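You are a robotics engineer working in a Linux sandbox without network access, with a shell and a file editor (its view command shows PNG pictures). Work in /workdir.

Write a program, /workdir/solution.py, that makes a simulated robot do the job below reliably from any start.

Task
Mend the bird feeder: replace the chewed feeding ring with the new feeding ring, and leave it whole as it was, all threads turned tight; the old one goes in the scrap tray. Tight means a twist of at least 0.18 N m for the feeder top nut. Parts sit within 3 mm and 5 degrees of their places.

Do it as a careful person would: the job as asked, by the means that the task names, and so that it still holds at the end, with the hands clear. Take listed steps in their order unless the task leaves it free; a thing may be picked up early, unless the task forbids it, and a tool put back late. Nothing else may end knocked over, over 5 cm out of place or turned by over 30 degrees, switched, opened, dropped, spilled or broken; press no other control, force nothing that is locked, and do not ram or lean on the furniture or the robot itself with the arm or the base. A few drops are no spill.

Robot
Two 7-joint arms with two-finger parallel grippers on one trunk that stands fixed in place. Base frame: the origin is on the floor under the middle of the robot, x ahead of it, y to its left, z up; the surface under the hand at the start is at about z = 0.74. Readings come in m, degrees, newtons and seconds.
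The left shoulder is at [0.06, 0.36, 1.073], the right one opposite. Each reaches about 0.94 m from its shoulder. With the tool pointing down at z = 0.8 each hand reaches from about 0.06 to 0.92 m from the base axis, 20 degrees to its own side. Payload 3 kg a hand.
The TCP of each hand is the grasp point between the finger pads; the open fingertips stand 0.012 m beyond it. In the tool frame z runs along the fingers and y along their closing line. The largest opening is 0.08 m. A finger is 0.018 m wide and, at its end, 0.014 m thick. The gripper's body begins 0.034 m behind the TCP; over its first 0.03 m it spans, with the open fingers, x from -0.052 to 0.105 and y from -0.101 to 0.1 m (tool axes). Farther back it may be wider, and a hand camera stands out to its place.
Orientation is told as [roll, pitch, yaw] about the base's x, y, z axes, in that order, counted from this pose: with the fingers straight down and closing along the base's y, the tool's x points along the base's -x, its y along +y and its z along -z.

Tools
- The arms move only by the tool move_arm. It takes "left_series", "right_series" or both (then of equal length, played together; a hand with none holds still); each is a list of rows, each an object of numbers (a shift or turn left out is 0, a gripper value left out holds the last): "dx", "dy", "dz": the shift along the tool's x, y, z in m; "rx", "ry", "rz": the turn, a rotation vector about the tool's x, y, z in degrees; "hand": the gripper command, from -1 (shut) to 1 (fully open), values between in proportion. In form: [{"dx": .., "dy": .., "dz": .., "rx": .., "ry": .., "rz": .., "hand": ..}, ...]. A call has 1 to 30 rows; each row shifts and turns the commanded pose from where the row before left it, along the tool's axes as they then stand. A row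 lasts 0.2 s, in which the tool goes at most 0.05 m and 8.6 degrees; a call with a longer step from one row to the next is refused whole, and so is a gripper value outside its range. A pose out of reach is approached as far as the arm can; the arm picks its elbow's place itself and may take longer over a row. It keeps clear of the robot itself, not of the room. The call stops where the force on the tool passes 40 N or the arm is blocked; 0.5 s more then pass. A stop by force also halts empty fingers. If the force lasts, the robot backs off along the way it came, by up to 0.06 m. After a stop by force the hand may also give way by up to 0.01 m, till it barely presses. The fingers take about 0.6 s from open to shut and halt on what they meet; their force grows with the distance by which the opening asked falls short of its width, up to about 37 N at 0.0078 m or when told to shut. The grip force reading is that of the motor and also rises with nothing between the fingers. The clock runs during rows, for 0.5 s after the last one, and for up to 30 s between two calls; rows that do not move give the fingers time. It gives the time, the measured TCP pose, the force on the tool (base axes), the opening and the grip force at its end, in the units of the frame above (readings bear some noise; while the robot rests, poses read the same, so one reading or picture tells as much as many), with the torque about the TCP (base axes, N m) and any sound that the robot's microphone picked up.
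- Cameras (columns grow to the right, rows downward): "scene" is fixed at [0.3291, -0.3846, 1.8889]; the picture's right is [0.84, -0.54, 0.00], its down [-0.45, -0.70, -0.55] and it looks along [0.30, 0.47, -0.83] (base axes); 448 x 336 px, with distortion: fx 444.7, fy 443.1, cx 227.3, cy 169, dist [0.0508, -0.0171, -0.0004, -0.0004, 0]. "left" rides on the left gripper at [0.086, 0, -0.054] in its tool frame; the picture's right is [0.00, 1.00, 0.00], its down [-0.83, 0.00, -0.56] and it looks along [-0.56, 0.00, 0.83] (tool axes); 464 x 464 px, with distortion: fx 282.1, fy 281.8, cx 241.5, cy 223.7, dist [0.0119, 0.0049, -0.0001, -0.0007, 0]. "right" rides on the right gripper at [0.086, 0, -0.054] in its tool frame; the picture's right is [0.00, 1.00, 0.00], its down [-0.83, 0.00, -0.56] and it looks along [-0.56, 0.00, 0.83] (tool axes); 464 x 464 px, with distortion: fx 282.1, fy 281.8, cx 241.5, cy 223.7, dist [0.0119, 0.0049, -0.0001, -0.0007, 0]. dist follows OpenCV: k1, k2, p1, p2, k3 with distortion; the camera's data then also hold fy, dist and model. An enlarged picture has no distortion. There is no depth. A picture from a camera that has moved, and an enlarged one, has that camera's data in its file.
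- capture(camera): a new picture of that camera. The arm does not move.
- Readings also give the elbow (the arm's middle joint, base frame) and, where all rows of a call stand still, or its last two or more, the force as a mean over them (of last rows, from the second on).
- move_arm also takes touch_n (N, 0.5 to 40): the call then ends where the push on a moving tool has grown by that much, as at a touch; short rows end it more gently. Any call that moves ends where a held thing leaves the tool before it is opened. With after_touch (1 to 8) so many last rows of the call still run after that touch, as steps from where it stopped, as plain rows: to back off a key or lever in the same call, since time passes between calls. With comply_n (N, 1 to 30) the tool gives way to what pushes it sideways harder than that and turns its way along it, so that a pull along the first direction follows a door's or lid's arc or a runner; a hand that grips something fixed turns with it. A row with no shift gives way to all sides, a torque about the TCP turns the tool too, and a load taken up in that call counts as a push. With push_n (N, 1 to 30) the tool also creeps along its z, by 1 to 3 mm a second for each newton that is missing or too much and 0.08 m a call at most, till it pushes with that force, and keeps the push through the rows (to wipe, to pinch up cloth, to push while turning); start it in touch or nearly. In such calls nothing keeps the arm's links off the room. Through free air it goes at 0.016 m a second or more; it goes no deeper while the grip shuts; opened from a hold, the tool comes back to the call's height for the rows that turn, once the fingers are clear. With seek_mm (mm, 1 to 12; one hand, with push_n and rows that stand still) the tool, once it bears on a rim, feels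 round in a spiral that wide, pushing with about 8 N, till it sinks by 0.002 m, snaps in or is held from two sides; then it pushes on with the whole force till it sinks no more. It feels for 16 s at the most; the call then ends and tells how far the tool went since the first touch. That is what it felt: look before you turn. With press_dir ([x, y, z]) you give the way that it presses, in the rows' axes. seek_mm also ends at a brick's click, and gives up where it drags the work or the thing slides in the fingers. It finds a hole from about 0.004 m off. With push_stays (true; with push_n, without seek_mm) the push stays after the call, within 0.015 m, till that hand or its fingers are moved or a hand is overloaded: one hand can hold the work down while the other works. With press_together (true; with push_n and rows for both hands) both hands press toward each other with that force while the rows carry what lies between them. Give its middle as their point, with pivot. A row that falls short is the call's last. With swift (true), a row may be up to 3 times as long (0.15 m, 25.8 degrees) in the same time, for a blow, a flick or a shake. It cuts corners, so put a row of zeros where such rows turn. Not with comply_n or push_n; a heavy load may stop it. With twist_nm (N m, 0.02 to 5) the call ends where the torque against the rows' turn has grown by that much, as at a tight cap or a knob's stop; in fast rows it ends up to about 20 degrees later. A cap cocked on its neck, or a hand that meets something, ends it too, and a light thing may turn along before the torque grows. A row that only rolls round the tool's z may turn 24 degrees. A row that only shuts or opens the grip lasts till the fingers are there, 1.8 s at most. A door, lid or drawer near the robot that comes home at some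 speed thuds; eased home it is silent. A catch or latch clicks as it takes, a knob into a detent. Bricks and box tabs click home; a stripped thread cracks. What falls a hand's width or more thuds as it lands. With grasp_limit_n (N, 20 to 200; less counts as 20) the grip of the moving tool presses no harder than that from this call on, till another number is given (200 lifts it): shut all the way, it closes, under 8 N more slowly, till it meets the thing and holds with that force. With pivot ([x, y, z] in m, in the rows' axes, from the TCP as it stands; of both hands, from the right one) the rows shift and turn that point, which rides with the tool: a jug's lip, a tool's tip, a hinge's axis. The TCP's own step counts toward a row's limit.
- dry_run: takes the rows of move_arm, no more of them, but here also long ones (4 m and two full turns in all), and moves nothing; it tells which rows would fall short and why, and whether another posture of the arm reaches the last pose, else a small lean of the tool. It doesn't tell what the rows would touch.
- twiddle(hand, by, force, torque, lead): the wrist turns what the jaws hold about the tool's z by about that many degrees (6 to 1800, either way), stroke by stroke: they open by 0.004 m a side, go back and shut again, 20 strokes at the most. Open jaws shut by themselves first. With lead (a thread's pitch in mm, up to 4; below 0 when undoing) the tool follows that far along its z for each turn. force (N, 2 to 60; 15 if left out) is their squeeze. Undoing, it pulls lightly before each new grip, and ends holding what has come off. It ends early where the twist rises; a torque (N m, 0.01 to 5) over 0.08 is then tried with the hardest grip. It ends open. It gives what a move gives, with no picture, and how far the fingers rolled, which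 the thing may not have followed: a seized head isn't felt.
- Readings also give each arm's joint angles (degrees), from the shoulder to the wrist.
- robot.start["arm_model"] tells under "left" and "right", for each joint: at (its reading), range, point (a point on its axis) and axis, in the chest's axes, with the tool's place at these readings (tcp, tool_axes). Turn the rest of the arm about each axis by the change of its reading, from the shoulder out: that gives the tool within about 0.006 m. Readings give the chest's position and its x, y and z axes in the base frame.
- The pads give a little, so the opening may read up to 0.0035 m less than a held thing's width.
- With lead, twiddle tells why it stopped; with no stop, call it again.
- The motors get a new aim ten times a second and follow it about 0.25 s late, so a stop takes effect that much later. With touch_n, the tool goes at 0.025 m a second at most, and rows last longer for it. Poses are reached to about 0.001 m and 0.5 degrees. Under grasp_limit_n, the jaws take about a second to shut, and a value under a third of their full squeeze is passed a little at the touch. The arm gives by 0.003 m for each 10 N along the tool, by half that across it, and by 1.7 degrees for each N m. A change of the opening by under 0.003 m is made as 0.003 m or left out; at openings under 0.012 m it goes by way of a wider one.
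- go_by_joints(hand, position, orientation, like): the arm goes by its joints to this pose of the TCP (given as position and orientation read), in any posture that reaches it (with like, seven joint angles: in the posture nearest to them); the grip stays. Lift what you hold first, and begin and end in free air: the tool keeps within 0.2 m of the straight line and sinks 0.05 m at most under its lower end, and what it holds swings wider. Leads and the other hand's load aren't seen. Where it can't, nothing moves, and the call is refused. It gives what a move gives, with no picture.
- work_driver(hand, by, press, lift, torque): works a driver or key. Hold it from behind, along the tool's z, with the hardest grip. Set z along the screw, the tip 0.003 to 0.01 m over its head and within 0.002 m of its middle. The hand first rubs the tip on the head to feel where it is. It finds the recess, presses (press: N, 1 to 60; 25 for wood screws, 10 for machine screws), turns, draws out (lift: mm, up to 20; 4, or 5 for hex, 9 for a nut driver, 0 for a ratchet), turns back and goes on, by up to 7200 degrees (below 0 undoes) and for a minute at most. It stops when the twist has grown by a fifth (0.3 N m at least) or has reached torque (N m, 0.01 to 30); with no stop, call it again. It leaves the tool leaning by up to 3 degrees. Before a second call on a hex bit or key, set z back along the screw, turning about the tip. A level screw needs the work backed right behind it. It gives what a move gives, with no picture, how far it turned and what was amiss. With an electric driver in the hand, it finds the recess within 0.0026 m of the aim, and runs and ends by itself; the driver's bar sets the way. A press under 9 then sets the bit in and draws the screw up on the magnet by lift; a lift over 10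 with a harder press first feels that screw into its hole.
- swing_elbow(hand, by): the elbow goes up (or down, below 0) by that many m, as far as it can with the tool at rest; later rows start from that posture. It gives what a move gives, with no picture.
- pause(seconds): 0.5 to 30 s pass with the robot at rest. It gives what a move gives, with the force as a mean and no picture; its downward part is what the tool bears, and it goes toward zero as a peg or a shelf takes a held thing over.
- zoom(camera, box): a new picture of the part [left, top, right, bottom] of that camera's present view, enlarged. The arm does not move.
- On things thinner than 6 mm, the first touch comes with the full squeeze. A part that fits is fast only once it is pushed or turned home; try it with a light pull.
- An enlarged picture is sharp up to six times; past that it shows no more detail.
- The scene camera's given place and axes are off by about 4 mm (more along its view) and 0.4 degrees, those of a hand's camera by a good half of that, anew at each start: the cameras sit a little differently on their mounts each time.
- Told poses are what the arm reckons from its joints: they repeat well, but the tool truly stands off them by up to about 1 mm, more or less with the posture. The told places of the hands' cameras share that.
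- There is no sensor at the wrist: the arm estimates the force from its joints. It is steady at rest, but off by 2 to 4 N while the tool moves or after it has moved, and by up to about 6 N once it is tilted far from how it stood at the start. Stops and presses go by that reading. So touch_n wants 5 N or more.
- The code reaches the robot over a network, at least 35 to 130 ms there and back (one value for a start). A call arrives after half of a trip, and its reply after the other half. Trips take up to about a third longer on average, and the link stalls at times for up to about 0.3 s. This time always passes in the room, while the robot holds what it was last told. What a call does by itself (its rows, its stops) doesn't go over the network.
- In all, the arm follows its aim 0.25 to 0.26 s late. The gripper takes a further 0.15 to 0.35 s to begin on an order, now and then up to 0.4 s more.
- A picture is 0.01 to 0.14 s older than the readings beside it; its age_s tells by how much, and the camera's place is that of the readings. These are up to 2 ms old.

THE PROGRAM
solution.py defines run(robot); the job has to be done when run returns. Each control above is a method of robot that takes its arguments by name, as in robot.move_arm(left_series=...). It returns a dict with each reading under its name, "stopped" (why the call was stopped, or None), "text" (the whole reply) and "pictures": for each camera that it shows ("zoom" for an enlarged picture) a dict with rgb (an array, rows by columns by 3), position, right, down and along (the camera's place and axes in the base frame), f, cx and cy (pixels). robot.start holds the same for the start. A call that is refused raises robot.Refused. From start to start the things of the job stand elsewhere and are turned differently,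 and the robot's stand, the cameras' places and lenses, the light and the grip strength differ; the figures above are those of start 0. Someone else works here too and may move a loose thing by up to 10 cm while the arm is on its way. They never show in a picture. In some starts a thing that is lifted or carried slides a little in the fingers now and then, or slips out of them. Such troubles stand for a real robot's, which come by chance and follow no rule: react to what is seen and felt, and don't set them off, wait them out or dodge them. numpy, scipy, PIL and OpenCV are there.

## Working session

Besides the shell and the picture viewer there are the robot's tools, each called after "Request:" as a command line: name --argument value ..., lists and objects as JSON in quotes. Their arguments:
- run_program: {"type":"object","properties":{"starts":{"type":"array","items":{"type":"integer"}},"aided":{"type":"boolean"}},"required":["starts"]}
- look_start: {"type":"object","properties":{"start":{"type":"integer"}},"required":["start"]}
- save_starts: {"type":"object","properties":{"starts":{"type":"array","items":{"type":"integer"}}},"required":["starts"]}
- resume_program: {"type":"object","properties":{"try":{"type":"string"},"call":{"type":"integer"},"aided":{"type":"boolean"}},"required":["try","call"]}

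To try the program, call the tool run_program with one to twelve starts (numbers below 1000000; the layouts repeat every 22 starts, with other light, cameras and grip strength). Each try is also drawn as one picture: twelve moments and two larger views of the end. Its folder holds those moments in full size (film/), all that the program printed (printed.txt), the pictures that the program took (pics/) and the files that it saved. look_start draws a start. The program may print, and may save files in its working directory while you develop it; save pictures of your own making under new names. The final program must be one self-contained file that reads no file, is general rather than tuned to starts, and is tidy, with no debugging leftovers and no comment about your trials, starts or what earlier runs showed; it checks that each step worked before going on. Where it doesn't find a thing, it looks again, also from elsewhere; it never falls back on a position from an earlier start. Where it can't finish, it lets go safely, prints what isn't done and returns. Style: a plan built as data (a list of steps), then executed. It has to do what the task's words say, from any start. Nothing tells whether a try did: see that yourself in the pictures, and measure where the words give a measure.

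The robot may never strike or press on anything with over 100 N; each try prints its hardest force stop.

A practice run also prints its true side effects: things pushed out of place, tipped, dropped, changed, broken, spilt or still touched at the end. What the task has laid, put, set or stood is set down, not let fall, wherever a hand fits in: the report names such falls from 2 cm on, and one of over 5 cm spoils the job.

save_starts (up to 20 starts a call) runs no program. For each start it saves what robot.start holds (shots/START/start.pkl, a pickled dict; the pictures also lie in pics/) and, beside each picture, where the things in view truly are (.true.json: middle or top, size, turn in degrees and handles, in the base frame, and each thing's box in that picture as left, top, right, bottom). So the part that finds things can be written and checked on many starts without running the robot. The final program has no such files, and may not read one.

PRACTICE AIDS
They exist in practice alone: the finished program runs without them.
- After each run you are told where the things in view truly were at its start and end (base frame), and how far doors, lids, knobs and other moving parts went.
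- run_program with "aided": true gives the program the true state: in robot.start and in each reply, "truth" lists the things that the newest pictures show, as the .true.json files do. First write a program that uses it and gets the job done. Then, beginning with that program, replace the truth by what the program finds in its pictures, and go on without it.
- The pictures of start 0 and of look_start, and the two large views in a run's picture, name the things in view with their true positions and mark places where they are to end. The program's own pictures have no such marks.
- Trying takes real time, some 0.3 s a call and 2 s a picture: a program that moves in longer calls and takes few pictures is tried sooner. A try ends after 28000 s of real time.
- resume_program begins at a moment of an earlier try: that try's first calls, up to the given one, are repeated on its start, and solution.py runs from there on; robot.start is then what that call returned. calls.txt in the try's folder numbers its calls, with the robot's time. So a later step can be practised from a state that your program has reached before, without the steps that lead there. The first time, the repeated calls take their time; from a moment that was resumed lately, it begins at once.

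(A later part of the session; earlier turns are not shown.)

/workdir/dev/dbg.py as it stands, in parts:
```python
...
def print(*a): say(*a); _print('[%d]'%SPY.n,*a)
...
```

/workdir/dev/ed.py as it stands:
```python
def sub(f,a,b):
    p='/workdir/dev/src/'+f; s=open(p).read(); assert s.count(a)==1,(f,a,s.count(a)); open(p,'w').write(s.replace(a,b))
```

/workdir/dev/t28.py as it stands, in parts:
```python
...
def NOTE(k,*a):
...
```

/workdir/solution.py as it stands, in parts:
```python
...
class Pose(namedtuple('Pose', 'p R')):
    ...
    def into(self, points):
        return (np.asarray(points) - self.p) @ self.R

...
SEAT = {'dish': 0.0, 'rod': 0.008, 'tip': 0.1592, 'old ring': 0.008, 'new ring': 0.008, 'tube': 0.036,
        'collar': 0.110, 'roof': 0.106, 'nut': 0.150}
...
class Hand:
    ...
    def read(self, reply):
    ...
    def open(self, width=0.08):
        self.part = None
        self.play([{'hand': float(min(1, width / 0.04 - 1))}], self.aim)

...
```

```bash
sed -n 980,1450p /workdir/solution.py
```

```text
            if name in GRIPS and vessel in self.at and np.linalg.norm((point - self.at[vessel].p)[:2]) < 0.06:
                return Ground(self.level + floor, SHAPES[vessel].height - floor)
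        return Ground(self.level, 0.0)

    def members(self, name):
        return list(self.stack) if name == 'dish' else [name]

    def group(self, name):
        """The shapes by which a thing is found. The dish goes with its rod and, if they sit straight, its top parts."""
        if name != 'dish':
            return [(SHAPES[name], 0.0)]
        cocked = 'dish' in self.at and angle(self.at[self.stack[-1]].axis, self.at['dish'].axis) > 4
        shown = self.stack[:2] + ([] if cocked else self.stack[2:][-2:])
        return [(SHAPES[n], self.at['dish'].into(self.at[n].p)[2] if n in self.at else SEAT[n]) for n in shown]

    def note(self, name, pose):
        """Record where a thing was seen; the dish takes its stack along. Gives how far it is from the record."""
        if pose.lean < 0.8:
            pose = Pose(pose.p, spin(UP * np.arctan2(pose.R[1, 0], pose.R[0, 0])))
        old = self.at.get(name)
        if name == 'dish':
            for n in self.stack[1:]:
                self.at[n] = pose.carry(old.inverse().carry(self.at[n]) if old else upright(0, 0, SEAT[n]))
        self.at[name] = pose
        return np.linalg.norm(pose.p - old.p) if old else np.inf

    # -- looking

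    def lookout(self, hand, x, y, rise=0.0):
        self.travel(hand, plain(x, y * hand.side, self.level + 0.32 + rise))
        return hand.look()

    def scene(self):
        return View(self.robot.capture(camera='scene')['pictures']['scene'])

    def guesses(self, name, points, lean=180):
        """The poses, up to a lean, that a thing may have on the table under one of the points."""
        rests = [rest for rest in SHAPES[name].rests() if rest.lean <= lean + 1]
        return [rest.shifted([*point[:2], self.ground(name, point).floor]) for point in points for rest in rests]

    def perches(self, name):
        """The poses that a part may have on the rod: seated or, in the case of the tube, cocked in the ring."""
        seat = self.seat(name)
        leans = [lean for by in (7, 13) for lean in around(np.radians(by), 0.0, CIRCLE)] if name == 'tube' else []
        return [seat] + [Pose(seat.p + UP * 0.003, spin(lean)) for lean in leans]

    def spot_in(self, view, name, lean=180):
        """Look for a thing anywhere on the table. Gives (how clearly it shows, its pose), or None."""
        shape, group, others = SHAPES[name], self.group(name), self.things(self.members(name))
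        spots, known = self.table.spots(2), self.things([*self.members(name), 'dish', 'tray'])
        if name in self.at:
            spots = likely_spots(view, shape, spots[self.table.distance(spots) > 0], known) + [self.middle(name)]
        else:
            spots = likely_spots(view, shape, spots, [])
        poses = [locate(view, group, self.guesses(name, spots, 0 if shape.clear else lean), others, 0.05, STANDING)]
        if shape.clear:   # on its side it is easily matched by the grain of the wood, so only the best spots count
            poses += [locate(view, group, self.guesses(name, [spot]), others, 0.02, STANDING) for spot in spots[:2]]
        if name in GRIPS and name in self.at:
            poses.append(locate(view, group, self.perches(name), others, 0.006, STANDING))
        poses = [pose for pose in poses if pose and not self.mistaken(name, pose)]
        return max(((agreement(view, group, pose, others)[0], pose) for pose in poses), key=first, default=None)

    def mistaken(self, name, pose):
        """Whether a sighting lies on another thing that could pass for this one."""
        loose = [other for other in GRIPS if other != name and other not in self.stack]
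        return any(np.linalg.norm((self.middle(name, pose) - self.middle(other))[:2]) < 1.2 * SHAPES[other].radius
                   for other in (loose if SHAPES[name].clear else [LOOKALIKE.get(name)]) if other in self.at)

    def support(self, name, pose, sightings):
        """How clearly the sightings, taken together, show a thing at that place."""
        apart = [np.linalg.norm(self.middle(name, other) - self.middle(name, pose)) for _, other in sightings]
        return sum((clarity - 0.2) * max(0, 1 - (d / 0.03) ** 2) for (clarity, _), d in zip(sightings, apart))

    def look_round(self):
        """Add the views from all the lookouts to the overviews; each round looks from higher up."""
        rise = 0.004 * len(self.overviews)
        for hand in self.hands:
            hand.go(hand.stance.shifted(UP * max(0, self.level + 0.3 - hand.pose.p[2])))
        for hand in self.hands[::-1]:
            self.clear_for(hand)
            views = [self.lookout(hand, x, y, rise) for x, y in LOOKOUTS]
            hand.balance = wood_balance(views, self.level)
            for view in views:
                view.balance = hand.balance
            self.overviews += views
        self.rest(self.hands[0])

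    def survey(self):
        """Find the feeder, the new ring and the tray, and map the table."""
        self.look_round()
        self.table, self.at, views = Table(self.level, self.overviews, []), {}, [*self.overviews, self.scene()]
        for name in ('dish', 'new ring', 'tray'):
            for lean in (0, 180):
                sightings = [s for s in (self.spot_in(view, name, lean) for view in views) if s]
                if any(self.support(name, pose, sightings) > 0.7 for _, pose in sightings):
                    break
            else:
                if not sightings or len(views) < 20:   # a faint sighting counts only after more rounds
                    raise Trouble(f'the {name} does not show clearly')
            self.note(name, max(sightings, key=lambda s: self.support(name, s[1], sightings))[1])
        self.table, self.overviews = Table(self.level, self.overviews, self.things()), []
        self.ring_by_dish = self.hemmed_in('new ring')
        self.hands.sort(key=lambda h: -h.side * (self.at['dish'].p[1] + self.at['new ring'].p[1]))

    def search(self, hand, name):
        """Find a thing that is not where it was. Clear sightings are followed up at once, faint ones at the end."""
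        last, faint = self.at[name], []
        for view in self.views_for(hand, self.middle(name)):
            sighting = self.spot_in(view, name)
            if sighting:
                clarity, pose = sighting
                faint.append((clarity - max(0, np.linalg.norm((pose.p - last.p)[:2]) - 0.15), pose))
                if self.support(name, pose, faint) > 0.4 and self.confirm(hand, name, faint.pop()[1]):
                    return
        if not any(self.confirm(hand, name, pose) for _, pose in sorted(faint, key=first, reverse=True)[:3]):
            raise Trouble(f'the {name} is nowhere to be seen')

    def confirm(self, hand, name, pose):
        """Go and see whether a thing is at a pose, and if so, record it."""
        last = self.at[name]
        self.note(name, pose)
        if name in GRIPS:
            found = any(self.examine(h, name) for h in self.hands if not h.part)
        else:
            for stance in self.viewpoints(hand, pose.p, 0.26)[:1]:
                self.clear_for(hand)
                self.travel(hand, stance)
            found = self.close_up(hand, name, 0.02) is not None
        if not found:
            self.note(name, last)
        return found

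    def views_for(self, hand, point):
        """Ever more views: from here, from over the point, from the lookouts, and from the scene camera."""
        yield hand.look()
        for stance in self.viewpoints(hand, point, 0.26)[::4][:2]:
            self.clear_for(hand)
            self.travel(hand, stance)
            yield hand.look()
        for other in sorted(self.hands, key=lambda h: -h.side * point[1]):
            if not other.part:
                for x, y in sorted(LOOKOUTS, key=lambda s: np.hypot(point[0] - s[0], point[1] - s[1] * other.side)):
                    self.clear_for(other)
                    yield self.lookout(other, x, y)
            self.rest(other)
        yield self.scene()

    def viewpoints(self, hand, point, height):
        """Stances at a height over the table from which the camera looks down on a point, the handiest first."""
        tilt = hand.grip.tilt if hand.part else 0
        yaws = sorted(self.yaws(hand, tilt)[::2], key=lambda yaw: abs(yaw - hand.aim.yaw))
        stances = [plain(*point[:2], self.level + height, yaw, tilt) for yaw in yaws]
        stances = [s.shifted(s.pose.R[:, 0] * [-0.03, -0.03, 0]) for s in stances]
        return [s for s in stances if self.can_stand(hand, s)]

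    def close_up(self, hand, name, radius=0.008):
        """Measure a thing where it is thought to be. Gives how far off it was, or None if it is not there."""
        guess, group = self.at[name], self.group(name)
        view = hand.look(np.vstack([pose.out(shape.skin(0.01)) for shape, pose in placed(group, guess)]))
        pose = locate(view, group, [guess], self.things(self.members(name)), radius, CLOSE_UP)
        if not pose:
            return None
        moved = self.note(name, pose)
        if name in self.ports and name in self.stack:
            self.ports[name].append(port_bearing(view, pose.p, self.things()))
        return moved

    def inspect(self, hand):
        """Measure how the part sits in the fingers. Gives its pose."""
        name, seen = hand.part, []
        group, others = self.group(name), self.things([name])
        view = hand.look(np.vstack([hand.load.out(SHAPES[name].skin(0.01)) - UP * sag for sag in (0, 0.005)]))
        for sags, tilts in (((-0.002, 0, 0.002, 0.005), (0,)), (np.arange(-0.006, 0.02, 0.003), range(-24, 25, 8))):
            guesses = [hand.pose.carry(Pose(np.zeros(3), spin([0, np.radians(tilt), 0]))).carry(hand.grip.held)
                       .shifted(-UP * sag) for sag in sags for tilt in tilts]
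            pose = locate(view, group, guesses, others, 0.004, IN_HAND)
            if pose:   # a part that seems to have slid far has to show the more clearly
                seen.append((agreement(view, group, pose, others)[0] - 0.08 * len(seen), pose))
                if seen[0][0] > 0.5:
                    break
        if not seen:
            raise Trouble(f'the {name} does not show between the fingers')
        hand.grip = hand.grip._replace(held=hand.pose.inverse().carry(max(seen, key=first)[1]))
        return hand.load

    def views_round(self, hand, name):
        """Close views of a part from several sides; none if the hand cannot get to enough of them."""
        middle, stances = self.middle(name), []
        inward = unit((hand.arm.points[0] - middle) * [1, 1, 0])
        for yaws, tilt, height in SIDES:
            choice = [plain(*middle + UP * (height + rise) + inward * back, yaw * hand.side, tilt)
                      for back, rise, yaw in itertools.product((0, 0.05, 0.1), (0, 0.06), yaws)]
            choice = (s.shifted(s.pose.axis * [-0.08, -0.08, 0]) for s in choice)
            stances += itertools.islice((s for s in choice if self.can_stand(hand, s)), 1)
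        if len(stances) < 3:
            return []
        self.clear_for(hand)
        views = []
        for stance in stances:
            with contextlib.suppress(OutOfReach):
                self.travel(hand, stance)
            views.append(hand.look(middle + around(SHAPES[name].size + 0.02, 0.0, CIRCLE)))
        return views

    def examine(self, hand, name):
        """Measure a part from several sides. False if it is not there.

        The first time, this also tells how the hand's camera really sits on its mount.
        """
        shape, group, others = SHAPES[name], self.group(name), self.things([name])
        mounted, on_rod = name in self.stack, self.off_axis(self.middle(name)) < 0.02
        if on_rod and not mounted:
            self.at[name] = self.seat(name)
        views, slack = self.views_round(hand, name), STANDING if mounted else FALLEN
        guesses = [self.at[name].shifted(UP * lift) for lift in (-0.008, -0.004, 0, 0.004, 0.008)]
        guesses += self.perches(name) if on_rod else self.guesses(name, [self.middle(name)])
        seen = [p for p in (locate(view, group, guesses, others, 0.025, slack) for view in views) if p]
        if len(seen) < 2:
            return False
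        middle, results = np.median([self.middle(name, p) for p in seen], axis=0), []
        leans = [p.R for p in seen] + [p.R * [1, -1, -1] for p in seen if max(shape.leans) > 150 and not on_rod]
        for k, R in enumerate(leans):
            if any(angle(R[:, 2], other[:, 2]) < 10 for other in leans[:k]):
                continue
            pose, trial = Pose(middle - R[:, 2] * shape.height / 2, R), [copy.copy(view) for view in views]
            for reach in np.minimum((0.01, 0.005, 0.002), shape.radius / 3):
                pose, error = fit(trial, group, pose, others, slack, reach, not hand.mount_error)
            clarities = np.sort([agreement(view, group, pose, others)[0] for view in trial])
            afloat = 0 if on_rod else abs(pose.out(shape.corners())[:, 2].min() - self.ground(name, middle).floor)
            results.append((clarities.mean() - 20 * max(0, afloat - 0.002), clarities, pose, error))
        _, clarities, pose, error = max(results, key=first)
        if clarities[-3] < 0.4:
            return False
        hand.mount_error = error
        if mounted:
            self.note('dish', pose.carry(self.at[name].inverse()).carry(self.at['dish']))
        else:
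            self.note(name, pose)
            self.stack += [name] * bool(on_rod)
        return True

    def measure_feeder(self):
        if not self.examine(self.hands[0], 'roof'):
            self.search(self.hands[0], 'dish')
            raise Trouble('the feeder is not where it was')
        dish = self.at['dish']
        self.level = self.table.level = dish.p[2] - SHAPES['dish'].resting(dish.lean).p[2]

    # -- room to move

    def gap(self, points, without=()):
        """How near points come to the known things. Hands come and go from above, so the room under one is taken."""
        return min([0.06] + [shape.distance(pose.into(np.maximum(points, [-9, -9, pose.p[2]]))).min()
                             for shape, pose in self.things(without)
                             if np.linalg.norm(points[:, :2] - pose.p[:2], axis=1).min() < shape.radius + 0.1])

    def hemmed_in(self, name):
        return bool(self.gap(self.middle(name)[None], [name]) < 0.04)

    def clearance(self, points, without=()):
        return min(self.gap(points, without), self.table.distance(points).min())

    def rest(self, hand):
        yaw, tilt = (110 * hand.side, hand.grip.tilt) if hand.part and hand.grip.tilt > 45 else (0, 0)
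        stance = plain(REST[0], REST[1] * hand.side, self.level + 0.33, yaw, tilt)
        try:
            if np.linalg.norm(hand.pose.p - stance.pose.p) > 0.03:
                self.travel(hand, stance)
        except OutOfReach:
            if not hand.wound or hand.pose.p[2] < self.level + 0.2:
                raise
        if hand.wound:
            hand.unwind(stance)

    def clear_for(self, hand):
        """Draw the other hand back, and this one too if its arm has to unwind."""
        for other in self.hands:
            if other is not hand or other.wound:
                self.rest(other)

    def travel(self, hand, goal):
        """Go to a stance, over the known things on the way and round the unknown ones."""
        points = hand.points()
        for detour in (0, 0.04, 0.08, 0.12):
            route = [hand.aim, *[hand.aim.toward(goal, 0.5).shifted([-detour, 0, 0])] * (detour > 0), goal]
            poses = [a.toward(b, k / 14).pose for a, b in zip(route, route[1:]) for k in range(15)]
            room = [self.table.distance(pose.out(points)).min() if self.table else 1 for pose in poses]
            if min(room) > min(0.025, room[0], room[-1]) - 0.006:
                break
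        way = np.vstack([pose.out(np.vstack([points, WRIST])) - UP * pose.p[2] for pose in poses])
        height = max(min(hand.aim.pose.p[2], goal.pose.p[2]), self.level + 0.02 - way[:, 2].min())
        while height < self.level + 0.3 and self.gap(way + UP * height, [hand.part]) < 0.025:
            height += 0.01
        route = [s.shifted(UP * max(0, height - s.pose.p[2])) for s in route] + [goal]
        hand.go(*(b for a, b in zip([hand.aim, *route], route) if np.abs(hand.row(a, b)).max() > 1e-6),
                step=0.035 if hand.part else 0.045)

    def yaws(self, hand, tilt):
        return np.arange(80, 150, 10) * hand.side if tilt > 45 else np.arange(-180, 100, 15)

    def in_reach(self, hand, stance, above):
        """Whether the arm gets to a stance with room for its wrist, and to a height above it."""
        reach = hand.arm.reach(stance)
        return bool(reach and reach[0] > 8 and reach[1][:, 2].min() > self.level + 0.015
                    and self.clearance(reach[1], [hand.part]) > 0.005 and hand.arm.reach(stance.shifted(UP * above)))

    def can_stand(self, hand, stance):
        """Whether the hand, with what it holds, can stand there in the free."""
        return (self.clearance(stance.pose.out(hand.points()), [hand.part]) > 0.015
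                and self.in_reach(hand, stance, max(0.02, self.level + 0.26 - stance.pose.p[2])))

    def approach(self, hands, grip, pose, without, room, holding=False, also=None):
        """The best way for one of the hands to have a part at a pose in that grip (and pass a test), or None."""
        ways = self.approaches(hands, grip, pose, without, room, holding)
        return next((way for way in ways if not also or also(way.stance.yaw)), None)

    def approaches(self, hands, grip, pose, without, room, holding=False):
        """All the ways to have a part at a pose in that grip, the best first."""
        points, options = hand_points(grip.width + 0.014 if holding else 0.08), []
        for rank, hand in enumerate(hands):
            for yaw in self.yaws(hand, grip.tilt):
                misfit = np.linalg.norm(grip.misfit(pose, yaw))
                if misfit > 35:
                    continue
                stance = grip.stance(pose, yaw)
                gap = min(self.clearance(s.pose.out(points), without) for s in (stance, stance.standoff))
                # A part that stays on its side is laid askew, so that it can be taken again from either end.
                liked = 110 * hand.side if grip.tilt > 45 else 45 if hand.part and hand.load.lean > 70 else 0
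                if gap >= room and (holding or stance.pose.out(points)[:, 2].min() > self.level - 0.0005):
                    merit = min(gap, 0.03) - 0.0001 * abs(yaw - liked) - 0.0005 * misfit - 0.02 * rank
                    options.append(Approach(merit, hand, grip, stance))
        for option in sorted(options, key=lambda o: -o.merit):
            above = max(0.1, self.level + 0.24 - option.stance.pose.p[2])
            if self.in_reach(option.hand, option.stance, above):
                yield option

    def lanes(self, name):
        """The room that hand and wrist will need to hold the rings and the tube from the side, as points."""
        hand, lanes = self.hands[0], [np.array([[0, 0, 9.0]])]
        needs = [('new ring', self.seat('new ring'), self.stack)] * ('new ring' not in self.stack)
        needs += [(n, self.at[n], [n]) for n in ('new ring', 'tube') if n != name and n not in self.stack]
        for part, pose, without in needs:
            way = self.approach([hand], GRIPS[part], pose, [*without, name], 0.003)
            if way:
                lanes += [s.pose.out(hand_points(0.08)) for s in (way.stance, way.stance.standoff)]
                lanes.append(hand.arm.reach(way.stance)[1])
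        return np.vstack(lanes)

    def parking(self, hand, near, takers, avoid=()):
        """A free spot near a point for the hand's part, where one of the takers (hand, grip) can have it later."""
        name = hand.part
        shape, lanes, spots = SHAPES[name], self.lanes(name), self.table.spots(4)
        short, grip = landing(name, hand.grip)
        room = self.table.room(spots)
        for thing, pose in self.things([name]):
            room = np.minimum(room, np.linalg.norm((spots - pose.p)[:, :2], axis=1) - thing.radius)
        for spot in avoid:
            room = np.minimum(room, np.linalg.norm(spots - spot, axis=1) - 0.03)
        room -= shape.radius if short < 45 else shape.size + 0.01
        cost = np.linalg.norm((spots - near)[:, :2], axis=1) - 2 * np.minimum(room, 0.06)
        if 90 in shape.leans:   # it would roll if it fell, so it is kept well away from the table's edge
            cost -= 2 * np.minimum(self.table.room(spots), 0.22)
        demands = [(0.025, lanes), (0.012, lanes), (0.012, lanes[:1])]
        for (margin, keep_clear), (taker, next_grip) in itertools.product(demands, takers):
            for spot in spots[room > margin][np.argsort(cost[room > margin])]:
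                pose = upright(*spot)
                if (hand.arm.may_reach(spot) and taker.arm.may_reach(spot)
                        and shape.distance(pose.into(keep_clear)).min() > margin
                        and self.approach([hand], grip, pose, [name], margin, holding=True)
                        and self.approach([taker], next_grip, pose, [name], margin)):
                    return pose
        raise Trouble(f'there is no free spot for the {name}')


# ---------------------------------------------------------------- the work

PITCH, THREAD = 0.00125, 0.007   # the nut's rise in a turn, and from its seat to where it comes free
TWIST = 0.35                     # N m; well over the 0.18 asked for, as the wrist's reading is rough
PRESS = 15                       # N; holds the feeder down on the table against that twist
# Where to try next, from the spot that was measured, when a part does not go in.
SEEK = [np.zeros(3)] * 2 + list(around(0.0012, 0.0, np.arange(5) * 0.8 * np.pi))


class Job(Bench):
    """The steps of the job. Each one starts from whatever state the bench is in, so it can be tried again."""

    # -- taking and putting down

    def holder(self, name):
        return next((hand for hand in self.hands if hand.part == name), None)

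    def way_to(self, name, hands, grips):
        """The first of the grips in which one of the hands can take the part, or None."""
        without = self.stack if name in self.stack else [name]
        ways = (self.approach(hands, grip, self.at[name], without, 0.003) for grip in grips)
        return next(filter(None, ways), None)

    def any_way_to(self, name):
        """A way to take a loose part in any grip; as a last resort, one that passes close by an unknown thing."""
        grips = any_grips(name, self.at[name].lean, self.ground(name, self.middle(name)).rim)
        for trim in (0.0, 0.01, 0.02):
            with self.table.trimmed(trim):
                way = self.way_to(name, self.hands, grips)
            if way:
                return way
        return None

    def come_to(self, name, way):
        """Bring an open hand round a part. False if the part was not where it was thought to be."""
        hand, mounted = way.hand, name in self.stack
        self.clear_for(hand)
        if hand.opening < 0.078:
            hand.open()
        if not hand.mount_error and not self.examine(hand, name):
            self.search(hand, name)
            return False
        if mounted and not self.check_feeder(hand, way.stance.standoff):
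            return False
        self.travel(hand, way.grip.stance(self.at[name], way.stance.yaw).standoff)
        moved = self.close_up(hand, name)
        if moved is None:
            self.search(hand, 'dish' if mounted else name)
        if moved is None or moved > 0.012:
            return False
        stance = way.grip.stance(self.at[name], way.stance.yaw)
        hand.go(stance.toward(hand.aim, 0.5), step=0.015)
        touched = hand.go(hand.corrected(stance), step=0.005, touch_n=9)
        if touched and np.linalg.norm(hand.pose.p - stance.pose.p) > 0.003:
            hand.go(stance.standoff, step=0.015)
            return False
        return True

    def check_feeder(self, hand, stance):
        """Look at the feeder from over a stance. False if it had been moved."""
        self.travel(hand, stance.shifted(UP * max(0, self.level + 0.23 - stance.pose.p[2])))
        moved = self.close_up(hand, 'dish', 0.015)
        if moved is None:
            self.search(hand, 'dish')
        return moved is not None and moved < 0.015

    def pick_up(self, name, hand, grips):
        """Pick a part up, from the table or off the rod: in one of the grips, else in any. Gives the hand with it."""
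        for _ in range(24 if self.on_rim(name) else 6):
            if self.holder(name):
                return self.holder(name)
            if name in self.stack:
                self.make_way(name, self.at[name])
            way = self.way_to(name, [hand], grips)
            if not way and name not in self.stack:
                way = self.any_way_to(name)
            if not way:
                self.fetch_from_under_roof(name)
            elif self.come_to(name, way):
                way.hand.shut(name, way.grip)
                if not self.lift(way.hand):
                    self.let_go(way.hand, self.at[name])
                    self.check_feeder(way.hand, way.hand.aim)
                    if not self.on_rim(name):
                        raise Trouble(f'the {name} does not come away')
        raise Trouble(f'the hand did not get to the {name}')

    def fetch_from_under_roof(self, name):
        """Move a loose part that no hand can get at, with the roof out of the way meanwhile."""
        if name in self.stack or self.stack[-1] != 'roof' or self.off_axis(self.middle(name)) > 0.15:
            raise Trouble(f'no hand can get at the {name}')
        self.park('roof')
        self.park(name)
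        self.mount('roof')

    def take(self, name, hand, grip):
        """Get a part into that hand and grip, by way of other grips and spots if it has fallen or is hemmed in."""
```

```bash
sed -n 1450,1946p /workdir/solution.py
```

```text
        """Get a part into that hand and grip, by way of other grips and spots if it has fallen or is hemmed in."""
        for _ in range(5):
            holder = self.pick_up(name, hand, [grip])
            if holder is hand and hand.grip.like(grip):
                return
            self.put_aside(holder, holder.pose.p, (hand, grip))
        raise Trouble(f'the {name} cannot be held as it has to be')

    def make_way(self, name, pose):
        """Move a loose part that keeps the hand from holding a part at a pose on the feeder."""
        def free(*without):
            return self.approach(self.hands[:1], GRIPS[name], pose, [*self.stack, name, *without], 0.003)

        if not free() and not any(hand.part for hand in self.hands):
            for other in GRIPS:
                if other not in self.stack and free(other):
                    return self.park(other)

    def lift(self, hand):
        """Raise the part just gripped until it is free. False, with the part back down, if it holds on."""
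        name, start = hand.part, hand.aim
        mounted = name in self.stack
        axis = self.at['dish'].axis if mounted else UP
        if self.on_rim(name):
            free = self.ease_off_rim(hand)
        else:
            free = not hand.go(start.shifted(axis * 0.012), step=0.003, touch_n=6 if name == 'nut' and mounted else 12)
        if not free:
            hand.go(start, step=0.003, touch_n=14)
            return False
        if mounted:
            self.stack.remove(name)
            hand.go(start.shifted(axis * (SEAT['tip'] + 0.018 - SEAT[name])), step=0.012)
        self.inspect(hand)
        return True

    def on_rim(self, name):
        """Whether a loose part leans on the rim of the dish, where it may be caught."""
        beyond = self.off_axis(self.middle(name)) - SHAPES['dish'].radius
        return 8 < self.at[name].lean < 50 and abs(beyond) < SHAPES[name].radius

    def ease_off_rim(self, hand):
        """Draw the part up. True if it was free; if it takes the dish along, the dish's weight is left to work on it.

        The part creeps in the fingers meanwhile, so it then needs a new grip in any case.
        """
        slack, start, axis, free = hand.force[2], hand.aim, hand.load.axis, True
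        for rise in (0.008, 0.013, 0.018):
            hand.go(start.shifted(axis * rise), step=0.003)
            for _ in range(4):
                if hand.force[2] > slack - 5:
                    break
                free = False
                hand.wait(5)
        return free

    def lower(self, hand, stance, axis, force):
        """Lower the tool along an axis toward a stance until its part touches. Gives how far short it stays."""
        def over():
            return (hand.pose.p - stance.pose.p) @ axis

        if over() < 0.012 or not hand.go(hand.corrected(stance.shifted(axis * 0.008)), step=0.005, touch_n=force + 2):
            hand.go(hand.aim.shifted(axis * (-over() - 0.009)), step=0.002, touch_n=force)
        return over()

    def let_go(self, hand, pose):
        """Open the fingers, draw back, and see whether the part has stayed at a pose."""
        name = hand.part
        self.note(name, pose)
        hand.open(hand.grip.width + 0.014)
        hand.go(hand.aim.standoff, step=0.015)
        hand.open()
        if self.close_up(hand, name) is None:
            if name in self.stack:
                self.stack.remove(name)
            self.search(hand, name)

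    def set_down(self, hand, spot, without=(), also=None):
        """Carry the part to a spot on the table or in the tray and release it. False if something is in the way."""
        name = hand.part
        way = self.approach([hand], landing(name, hand.grip)[1], spot, [name, *without], 0.002, True, also)
        if not way:
            return False
        self.travel(hand, way.stance.shifted(UP * 0.03))
        with contextlib.suppress(Trouble):
            self.inspect(hand)
        if self.lower(hand, landing(name, hand.grip)[1].stance(spot, way.stance.yaw), UP, 6) > 0.009:
            hand.go(hand.aim.shifted(UP * 0.04), step=0.015)
            return False
        self.let_go(hand, upright(*hand.load.p[:2], spot.p[2]) if hand.load.lean < 30 else hand.load)
        return True

    def put_aside(self, hand, near, *takers):
        """Put the hand's part on a free spot of the table."""
        tried = []
        for _ in range(3):
            spot = self.parking(hand, near, takers, tried)
            if self.set_down(hand, spot):
                return
            tried.append(spot.p)
        raise Trouble(f'the {hand.part} could not be set down')

    def park(self, name):
        """Put a part aside, to be mounted later."""
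        hand, grip = self.hands[0], GRIPS[name]
        self.put_aside(self.pick_up(name, hand, [grip]), self.at['dish'].p - [0.08, 0, 0], (hand, grip))

    # -- the rings

    def ready_new_ring(self):
        """Stand the new ring where it can be held from the side and leaves room at the feeder, if it is not there."""
        name, hand = 'new ring', self.hands[0]
        if not self.holder(name) and (self.ring_by_dish or self.hemmed_in(name)) and not self.examine(hand, name):
            self.search(hand, name)
        needs = (self.at[name], [name]), (self.seat(name), self.stack)
        free = all(self.approach([hand], GRIPS[name], pose, without, 0.01) for pose, without in needs)
        if self.holder(name) or self.at[name].lean > 8 or not free:
            holder = self.pick_up(name, hand, [RING_FROM_ABOVE])
            self.put_aside(holder, self.at['dish'].p + [0, 0.15 * hand.side, 0], (hand, GRIPS[name]))

    def tray_hand(self):
        return min(self.hands, key=lambda h: np.linalg.norm(self.at['tray'].p - h.arm.points[0]))

    def take_old_ring_off(self):
        """Stand the old ring on the table, if possible within reach of the hand nearest to the tray."""
        holder = self.pick_up('old ring', self.hands[0], [GRIPS['old ring']])
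        takers = [(hand, RING_FROM_ABOVE) for hand in (self.tray_hand(), holder)]
        self.put_aside(holder, (self.at['dish'].p + self.at['tray'].p) / 2, *takers)

    def in_tray(self):
        place = self.at['tray'].into(self.middle('old ring'))
        return bool(np.all(np.abs(place[:2]) < Tray.half[:2] - 0.02) and place[2] < Tray.floor + 0.032)

    def across_tray(self, yaw):
        """Whether fingers at that yaw would open along the tray's long side."""
        return abs(tool_axes(yaw)[:, 1] @ self.at['tray'].R[:, 0]) > 0.8

    def scrap_old_ring(self):
        hand = self.tray_hand()
        self.take('old ring', hand, RING_FROM_ABOVE)
        for stance in self.viewpoints(hand, self.at['tray'].p, 0.14)[:1]:
            self.travel(hand, stance)
        if self.close_up(hand, 'tray', 0.015) is None:
            self.search(hand, 'tray')
        floor = upright(*self.at['tray'].p[:2], self.level + Tray.floor)
        if not self.set_down(hand, floor, ['tray'], self.across_tray) or not self.in_tray():
            raise Trouble('the old ring is not in the tray')

    # -- building up

    def rod_view(self, hand, yaw):
        """The stance from which the camera sees the rod's tip past, or through, the part."""
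        stance = hand.grip.stance(self.seat('tip').shifted(UP * 0.025), yaw)
        return stance.shifted(-stance.pose.R[:, 0] * (0.08 if hand.grip.tilt < 45 else 0))

    def yaw_to_mount(self, hand):
        way = self.approach([hand], hand.grip, self.seat(hand.part), [*self.stack, hand.part], 0.002, True,
                            lambda yaw: self.can_stand(hand, self.rod_view(hand, yaw)))
        if not way:
            raise Trouble(f'the hand has no room to put the {hand.part} on')
        return way.stance.yaw

    def aim_at_rod(self, hand, yaw):
        """Hold the part over the feeder and measure the rod's tip. Gives the pose that the part is to take."""
        name = hand.part
        for _ in range(4):
            tip = self.seat('tip')
            self.travel(hand, self.rod_view(hand, yaw))
            self.inspect(hand)
            view = hand.look(tip.out(around(0.035 if hand.grip.tilt < 45 else 0.025, 0.0, CIRCLE)))
            others = self.things(['rod'])
            rough = locate(view, [(SHAPES['tip'], 0.0)], [tip], others, 0.012, (0.002, 0.0005, 0.01, 1))
            if rough:
                self.note('dish', self.at['dish'].shifted((rough.p - tip.p) * [1, 1, 0]))
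                goal = self.seat(name)
                if name == 'tube':
                    ring = locate(view, self.group('new ring'), [self.seat('new ring')], self.things(['new ring']),
                                  0.002, (0.001, 0.0005, 0.01, 1))
                    if ring:
                        goal = goal.shifted((ring.p - self.seat('new ring').p) * [1, 1, 0])
                return goal
            self.search(hand, 'dish')
        raise Trouble('the rod does not show')

    def thread_on(self, hand, height=0.0):
        """Put the part over the rod and down to that height over its seat."""
        name, yaw = hand.part, self.yaw_to_mount(hand)
        for attempt, offset in enumerate(SEEK):
            if attempt % 3 != 2 and (attempt < 2 or self.over_rod(hand)):
                goal = self.aim_at_rod(hand, yaw)
            aim = goal.shifted(offset + goal.axis * height)
            catch = {'tube': 0.008, 'new ring': 0.008}.get(name, SEAT['tip'] + 0.002 - SEAT[name] - height)
            ready = hand.grip.stance(aim.shifted(aim.axis * (catch + 0.005)), yaw)
            if self.over_rod(hand):
                hand.go(ready.shifted(aim.axis * ((hand.pose.p - ready.pose.p) @ aim.axis)), step=0.02)
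                if hand.go(hand.corrected(ready.shifted(aim.axis * 0.006)), step=0.005, touch_n=9):
                    hand.go(hand.aim.shifted(UP * 0.01), step=0.005)
            hand.settle(ready, 0.0004)
            over = self.slide_down(hand, aim)
            if over > 0.0028 and abs(over - catch) < 0.004:
                hand.feel_in(-aim.axis)
                over = aim.into(self.inspect(hand).p)[2]
                if 0.0028 < over < catch - 0.004:
                    over = self.slide_down(hand, aim)
                if over < 0.0028:   # the feeder may have been dragged along
                    self.note('dish', self.at['dish'].shifted((hand.load.p - goal.p) * [1, 1, 0]))
            if over < 0.0028:
                return
            hand.go(hand.aim.shifted(aim.axis * max(0.006, catch + 0.005 - over)), step=0.005)
            if attempt % 3 == 0:
                hand.go(hand.grip.stance(self.seat('tip').shifted(UP * 0.025), yaw), step=0.012)
        self.balked.add(name)
        raise Trouble(f'the {name} does not go onto the rod')

    def slide_down(self, hand, goal):
        """Lower the part toward a pose until it touches. Gives how far over that pose it stays."""
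        over = self.lower(hand, hand.grip.stance(goal, hand.aim.yaw), goal.axis, 7)
        return over if abs(over) < 0.0015 else goal.into(self.inspect(hand).p)[2]

    def over_rod(self, hand):
        return self.seat('tip').into(hand.load.p)[2] > 0.004

    def centre_tube(self, hand):
        """Nudge the tube, and the ring in which it stands, onto the rod's axis, for the collar to find its mouth."""
        seat = self.seat('tube')
        for _ in range(3):
            if self.off_axis(hand.load.p) < 0.0007:
                return
            stance = hand.grip.stance(seat, hand.aim.yaw)
            hand.go(hand.aim.shifted(seat.axis * 0.003), step=0.003)
            hand.go(hand.corrected(stance.shifted(seat.axis * 0.002)), step=0.003)
            self.lower(hand, stance, seat.axis, 7)

    def check_seated(self, name):
        place = self.seat(name).into(self.at[name].p)
        askew = angle(self.at[name].axis, self.at['dish'].axis)
        if np.linalg.norm(place[:2]) > 0.003 + 0.01 * SEAT[name] or not -0.004 < place[2] < 0.0025 or askew > 3:
            raise Trouble(f'the {name} does not sit in its place')

    def mount(self, name):
        """Put a part in its place on the feeder."""
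        hand = self.hands[0]
        self.make_way(name, self.seat(name))
        self.take(name, hand, GRIPS[name])
        self.thread_on(hand)
        if name == 'tube':
            self.centre_tube(hand)
        self.stack.append(name)
        self.let_go(hand, hand.load)
        self.check_seated(name)

    def put_collar_on(self):
        """Mount the collar. If it has balked, the tube may be cocked or off centre, and is mounted anew first."""
        if 'collar' in self.balked and 'collar' not in self.stack:
            if 'tube' in self.stack:
                self.stack.remove('tube')
            if not self.examine(self.hands[0], 'tube'):
                self.search(self.hands[0], 'tube')
            self.mount('tube')
            self.balked.remove('collar')
        self.mount('collar')

    def ports_off(self):
        """By how many degrees the new ring has to turn to face as the old one did at first."""
        old, new = self.ports['old ring'], self.ports['new ring']
        return (old[0] - new[-1] + 45) % 90 - 45 if old and new else 0

    def put_new_ring_on(self):
        """Mount the new ring and turn it on its seat, a stroke at a time, to face as the old one did."""
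        name, hand, grip = 'new ring', self.hands[0], GRIPS['new ring']
        self.mount(name)
        for _ in range(8):
            ways = {round(w.stance.yaw, -1): w for w in self.approaches([hand], grip, self.at[name], self.stack, 0.005)}
            yaws = longest_run(np.sort(self.yaws(hand, grip.tilt)), lambda yaw: yaw in ways)
            if abs(self.ports_off()) <= 2 or len(yaws) < 2:
                break
            start = min(yaws, key=lambda yaw: abs(yaw + self.ports_off() / 2 - np.mean(yaws)))
            if self.come_to(name, ways[start]):
                hand.shut(name, grip)
                seat, end = hand.load, np.clip(start + self.ports_off(), yaws[0], yaws[-1])
                hand.go(*(grip.stance(seat.shifted(UP * 0.002), yaw) for yaw in (start, end)), turn=4, touch_n=12)
                self.lower(hand, grip.stance(seat, end), seat.axis, 7)
                self.let_go(hand, hand.load)
        self.check_seated(name)
        if abs(self.ports_off()) > 4:
            print(f'The ports of the new ring stay turned by {abs(self.ports_off())} degrees.')

    # -- the nut

    def stroke_range(self, hand):
        """The longest run of yaws through which the hand can turn the nut."""
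        def free(yaw):
            stance = GRIPS['nut'].stance(self.seat('nut'), yaw)
            reach, room = hand.arm.reach(stance), self.clearance(stance.pose.out(points), [*self.stack, 'nut'])
            return bool(reach and reach[0] > 8 and room > 0.005)

        points = hand_points(0.04)
        yaws = longest_run(range(-240, 150, 10), free)
        if len(yaws) < 8:
            raise Trouble('the hand has no room to turn the nut')
        return yaws[0], yaws[-1]

    def come_to_nut(self):
        for _ in range(5):
            way = self.way_to('nut', self.hands[:1], [GRIPS['nut']])
            if way and self.come_to('nut', way):
                return
        raise Trouble('the hand did not get to the nut')

    def nut_gap(self, hand):
        """Measure, with the fingers open round it, how far the nut stands over the roof."""
        nut = self.at['nut']
        view = hand.look(nut.out(np.vstack([around(0.034, z, CIRCLE) for z in (-0.02, 0.02)])))
        for name, radius, lifts in (('roof', 0.008, [0]), ('nut', 0.005, np.arange(-0.003, 0.0031, 0.001))):
            guesses = [self.at[name].shifted(UP * lift) for lift in lifts]
            pose = locate(view, self.group(name), guesses, self.things([name]), radius, (0.002, 0.002, 0.5, 1))
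            if not pose:
                raise Trouble('the nut is not between the fingers')
            if name == 'roof':
                self.note('dish', self.at['dish'].shifted(pose.p - self.at['roof'].p))
            self.at[name] = Pose(pose.p, self.at['dish'].R)
        gap = self.at['roof'].into(self.at['nut'].p)[2] - (SEAT['nut'] - SEAT['roof'])
        return gap

    def new_grip(self, hand, yaw, measure):
        """Let go of the nut, turn back to a yaw and grip it again. Gives its gap if that is to be measured."""
        hand.open(0.042)
        hand.roll_to(yaw)
        gap = self.nut_gap(hand) if measure else None
        hand.settle(GRIPS['nut'].stance(self.at['nut'], yaw), 0.0007)
        hand.shut('nut', GRIPS['nut'])
        return gap

    def turn_nut(self, hand, yaw, **options):
        start = hand.aim.yaw
        stopped = hand.roll_to(yaw, (yaw - start) / 360 * PITCH, **options)
        self.at['nut'] = self.at['nut'].shifted(self.at['dish'].axis * (hand.stance.yaw - start) / 360 * PITCH)
        return stopped

    def unscrew(self):
        hand = self.hands[0]
        if 'nut' not in self.stack:
            return
        self.come_to_nut()
        low, high = self.stroke_range(hand)
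        for stroke in range(int(2 * THREAD / PITCH * 360 / (high - low))):
            gap = self.new_grip(hand, low, stroke % 3 == 0)
            if gap is not None and gap < 0.0012:
                self.turn_nut(hand, low + 40, turn=8, push_n=PRESS)
                self.turn_nut(hand, high, push_n=4)
            else:
                self.turn_nut(hand, high)
            if self.seat('nut').into(self.at['nut'].p)[2] > THREAD + 0.0003 and self.lift(hand):
                return
        raise Trouble('the nut does not come off')

    def screw_on(self):
        hand = self.hands[0]
        low, high = self.stroke_range(hand)
        if 'roof' not in self.stack:
            self.mount('roof')
        if 'nut' in self.stack:
            self.come_to_nut()
        else:
            self.take('nut', hand, GRIPS['nut'])
            self.thread_on(hand, THREAD)
            self.stack.append('nut')
            self.at['nut'] = hand.load
            self.turn_nut(hand, low, turn=12, push_n=5)
        idle = []
        for stroke in range(int(2 * THREAD / PITCH * 360 / (high - low))):
            guess = self.seat('nut').into(self.at['nut'].p)[2]
            gap = self.new_grip(hand, high, stroke % 2 == 0 or guess < 0.003)
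            free_run = ((guess if gap is None else gap) - 0.0011) / PITCH * 360
            if free_run > 20:
                self.turn_nut(hand, max(low, high - free_run), push_n=6)
                idle.append(hand.torque[2])
            if self.tighten(hand, low, np.median(idle) if idle else 0.15):
                hand.open(0.042)
                gap = self.nut_gap(hand)
                hand.go(hand.aim.shifted(UP * 0.07), step=0.015)
                if gap > 0.0012:
                    raise Trouble('the nut binds before it is down')
                return
        raise Trouble('the nut does not get tight')

    def tighten(self, hand, low, idle):
        """Turn on slowly, pressing the feeder down so that it stays put. True once the nut is tight.

        idle is the twist that the wrist reads while the nut runs free.
        """
        twists = []
        while hand.aim.yaw > low + 10:
            if twists:
                stopped = self.turn_nut(hand, hand.aim.yaw - 4, turn=3, push_n=PRESS)
            else:
                stopped = self.turn_nut(hand, max(low, hand.aim.yaw - 100), turn=5, push_n=PRESS, twist_nm=0.25)
            twists.append(0.25 if stopped else hand.torque[2] - idle)
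            if min(twists[-2:]) > TWIST and len(twists) > 1 or len(twists) > 10 and np.median(twists) > 0.75 * TWIST:
                self.turn_nut(hand, hand.aim.yaw - 4, turn=3, push_n=PRESS)
                return True
            if max(twists[-3:]) < 0.22:
                twists = []
        return False

    # -- the end

    def check_whole(self):
        """See that the feeder stands whole, and draw the hands back."""
        hand = self.hands[0]
        self.clear_for(hand)
        if not self.check_feeder(hand, plain(*(self.at['dish'].p + [-0.08, 0, 0.25]))):
            raise Trouble('the feeder is not where it was')
        for name in ('roof', 'nut'):
            if self.close_up(hand, name, 0.005) is None:
                raise Trouble(f'the {name} does not show on the feeder')
            self.check_seated(name)
        for hand in self.hands:
            self.rest(hand)

    def empty(self, hand):
        """Leave a hand open and drawn back, with what it carried on the table."""
        if hand.part and hand.part not in self.stack:
            grip = GRIPS[hand.part]
            self.put_aside(hand, hand.pose.p, (self.hands[0], grip), (hand, grip))
        elif hand.opening < 0.078:
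            hand.open()
            hand.go(hand.aim.standoff, step=0.015)

    def recover(self):
        """Get back to a state from which a step can start over."""
        for hand in self.hands:
            if hand.wound and hand.pose.p[2] > self.level + 0.2:
                self.rest(hand)
            self.empty(hand)
            if hand.lost and hand.lost[0] not in self.stack:
                name, pose = hand.lost
                self.at[name] = upright(*pose.p[:2], self.level)
                self.search(hand, name)
            hand.lost = None

    def put_straight_down(self, hand):
        if hand.part and hand.part not in self.stack:
            hand.go(hand.aim.shifted(UP * (self.level - hand.pose.p[2])), step=0.005, touch_n=6)
            hand.part = None

    def give_up(self):
        """Put down whatever is held, and draw the hands back."""
        for hand, action in itertools.product(self.hands, (self.empty, self.put_straight_down, self.empty, self.rest)):
            with contextlib.suppress(*self.mishaps):
                action(hand)


PLAN = [
    ('find the things', Job.survey),
    ('check the camera on the feeder', Job.measure_feeder),
    ('unscrew the nut', Job.unscrew),
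    ('put the nut aside', Job.park, 'nut'),
    ('take the roof off', Job.park, 'roof'),
    ('take the collar off', Job.park, 'collar'),
    ('get the new ring ready', Job.ready_new_ring),
    ('take the tube off', Job.park, 'tube'),
    ('take the chewed ring off', Job.take_old_ring_off),
    ('put the new ring on', Job.put_new_ring_on),
    ('put the tube on', Job.mount, 'tube'),
    ('put the collar on', Job.put_collar_on),
    ('put the roof on', Job.mount, 'roof'),
    ('screw the nut on tight', Job.screw_on),
    ('put the chewed ring in the scrap tray', Job.scrap_old_ring),
    ('check the feeder', Job.check_whole),
]
TRIES = 8


def perform(job, step, arguments):
    """Do a step, starting it over after trouble. Gives the last trouble, or None if it worked."""
    trouble = None
    for _ in range(TRIES):
        try:
            if trouble:
                job.recover()
            step(job, *arguments)
            return None
        except job.mishaps as error:
            trouble = error
            print(f'Trouble: {trouble}.')
    return trouble


def run(robot):
    job = Job(robot)
    for index, (title, step, *arguments) in enumerate(PLAN):
        if perform(job, step, arguments):
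            job.give_up()
            print('Not done: ' + '; '.join(title for title, *_ in PLAN[index:]) + '.')
            return
    print('The feeder is mended and the chewed ring is in the scrap tray.')
```

```bash
cd /workdir/dev; grep -n -B2 -A3 "gap = self.at\['roof'\].into" src/60_job.py; tail -5 src/35_table.py | cat -A | tail -5; head -3 src/40_arms.py | cat -A; cat build.sh
```

```text
427-                self.note('dish', self.at['dish'].shifted(pose.p - self.at['roof'].p))
428-            self.at[name] = Pose(pose.p, self.at['dish'].R)
429:        gap = self.at['roof'].into(self.at['nut'].p)[2] - (SEAT['nut'] - SEAT['roof'])
430-        NOTE('gap', self, gap)
431-        return gap
432-
        try:$
            yield$
        finally:$
            self.to_unknown -= by$
$
# ---------------------------------------------------------------- arms and hands$
$
def tool_axes(yaw, tilt=0.0):$
#!/bin/bash
# build.sh dev [extra.py] | final
cd /workdir/dev
if [ "$1" = final ]; then cat src/*.py | grep -v "^ *NOTE(" > ../solution.py; else shift; cat src/*.py dbg.py "$@" > ../solution.py; fi
python -m py_compile ../solution.py
```

```bash
cd /workdir/dev; python - <<'E'
from ed import sub
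sub('60_job.py', """        gap = self.at['roof'].into(self.at['nut'].p)[2] - (SEAT['nut'] - SEAT['roof'])
        NOTE('gap', self, gap)
        return gap
""", """        return self.at['roof'].into(self.at['nut'].p)[2] - (SEAT['nut'] - SEAT['roof'])
""")
E
echo >> src/35_table.py
./build.sh final; cp ../solution.py final_066.py
python - <<'E'
import ast,re
s=open('/workdir/solution.py').read()
t=ast.parse(s)
names=set()
for n in ast.walk(t):
    if isinstance(n,(ast.FunctionDef,ast.ClassDef)): names.add(n.name)
for n in t.body:
    if isinstance(n,ast.Assign):
        for x in ast.walk(n.targets[0]):
            if isinstance(x,ast.Name): names.add(x.id)
    if isinstance(n,(ast.Import,ast.ImportFrom)):
        for a in n.names: names.add(a.asname or a.name)
for k in sorted(names):
    if len(re.findall(r'\b'+k+r'\b',s))<2: print('unused',k)
print(max(len(l) for l in s.splitlines()))
E
grep -n -B3 "arms and hands" ../solution.py; ls /workdir/runs | tail -5
```

```text
120
597-            self.to_unknown -= by
598-
599-
600:# ---------------------------------------------------------------- arms and hands
063_start122
063_start150
063_start175
064_start175
065_start175
```

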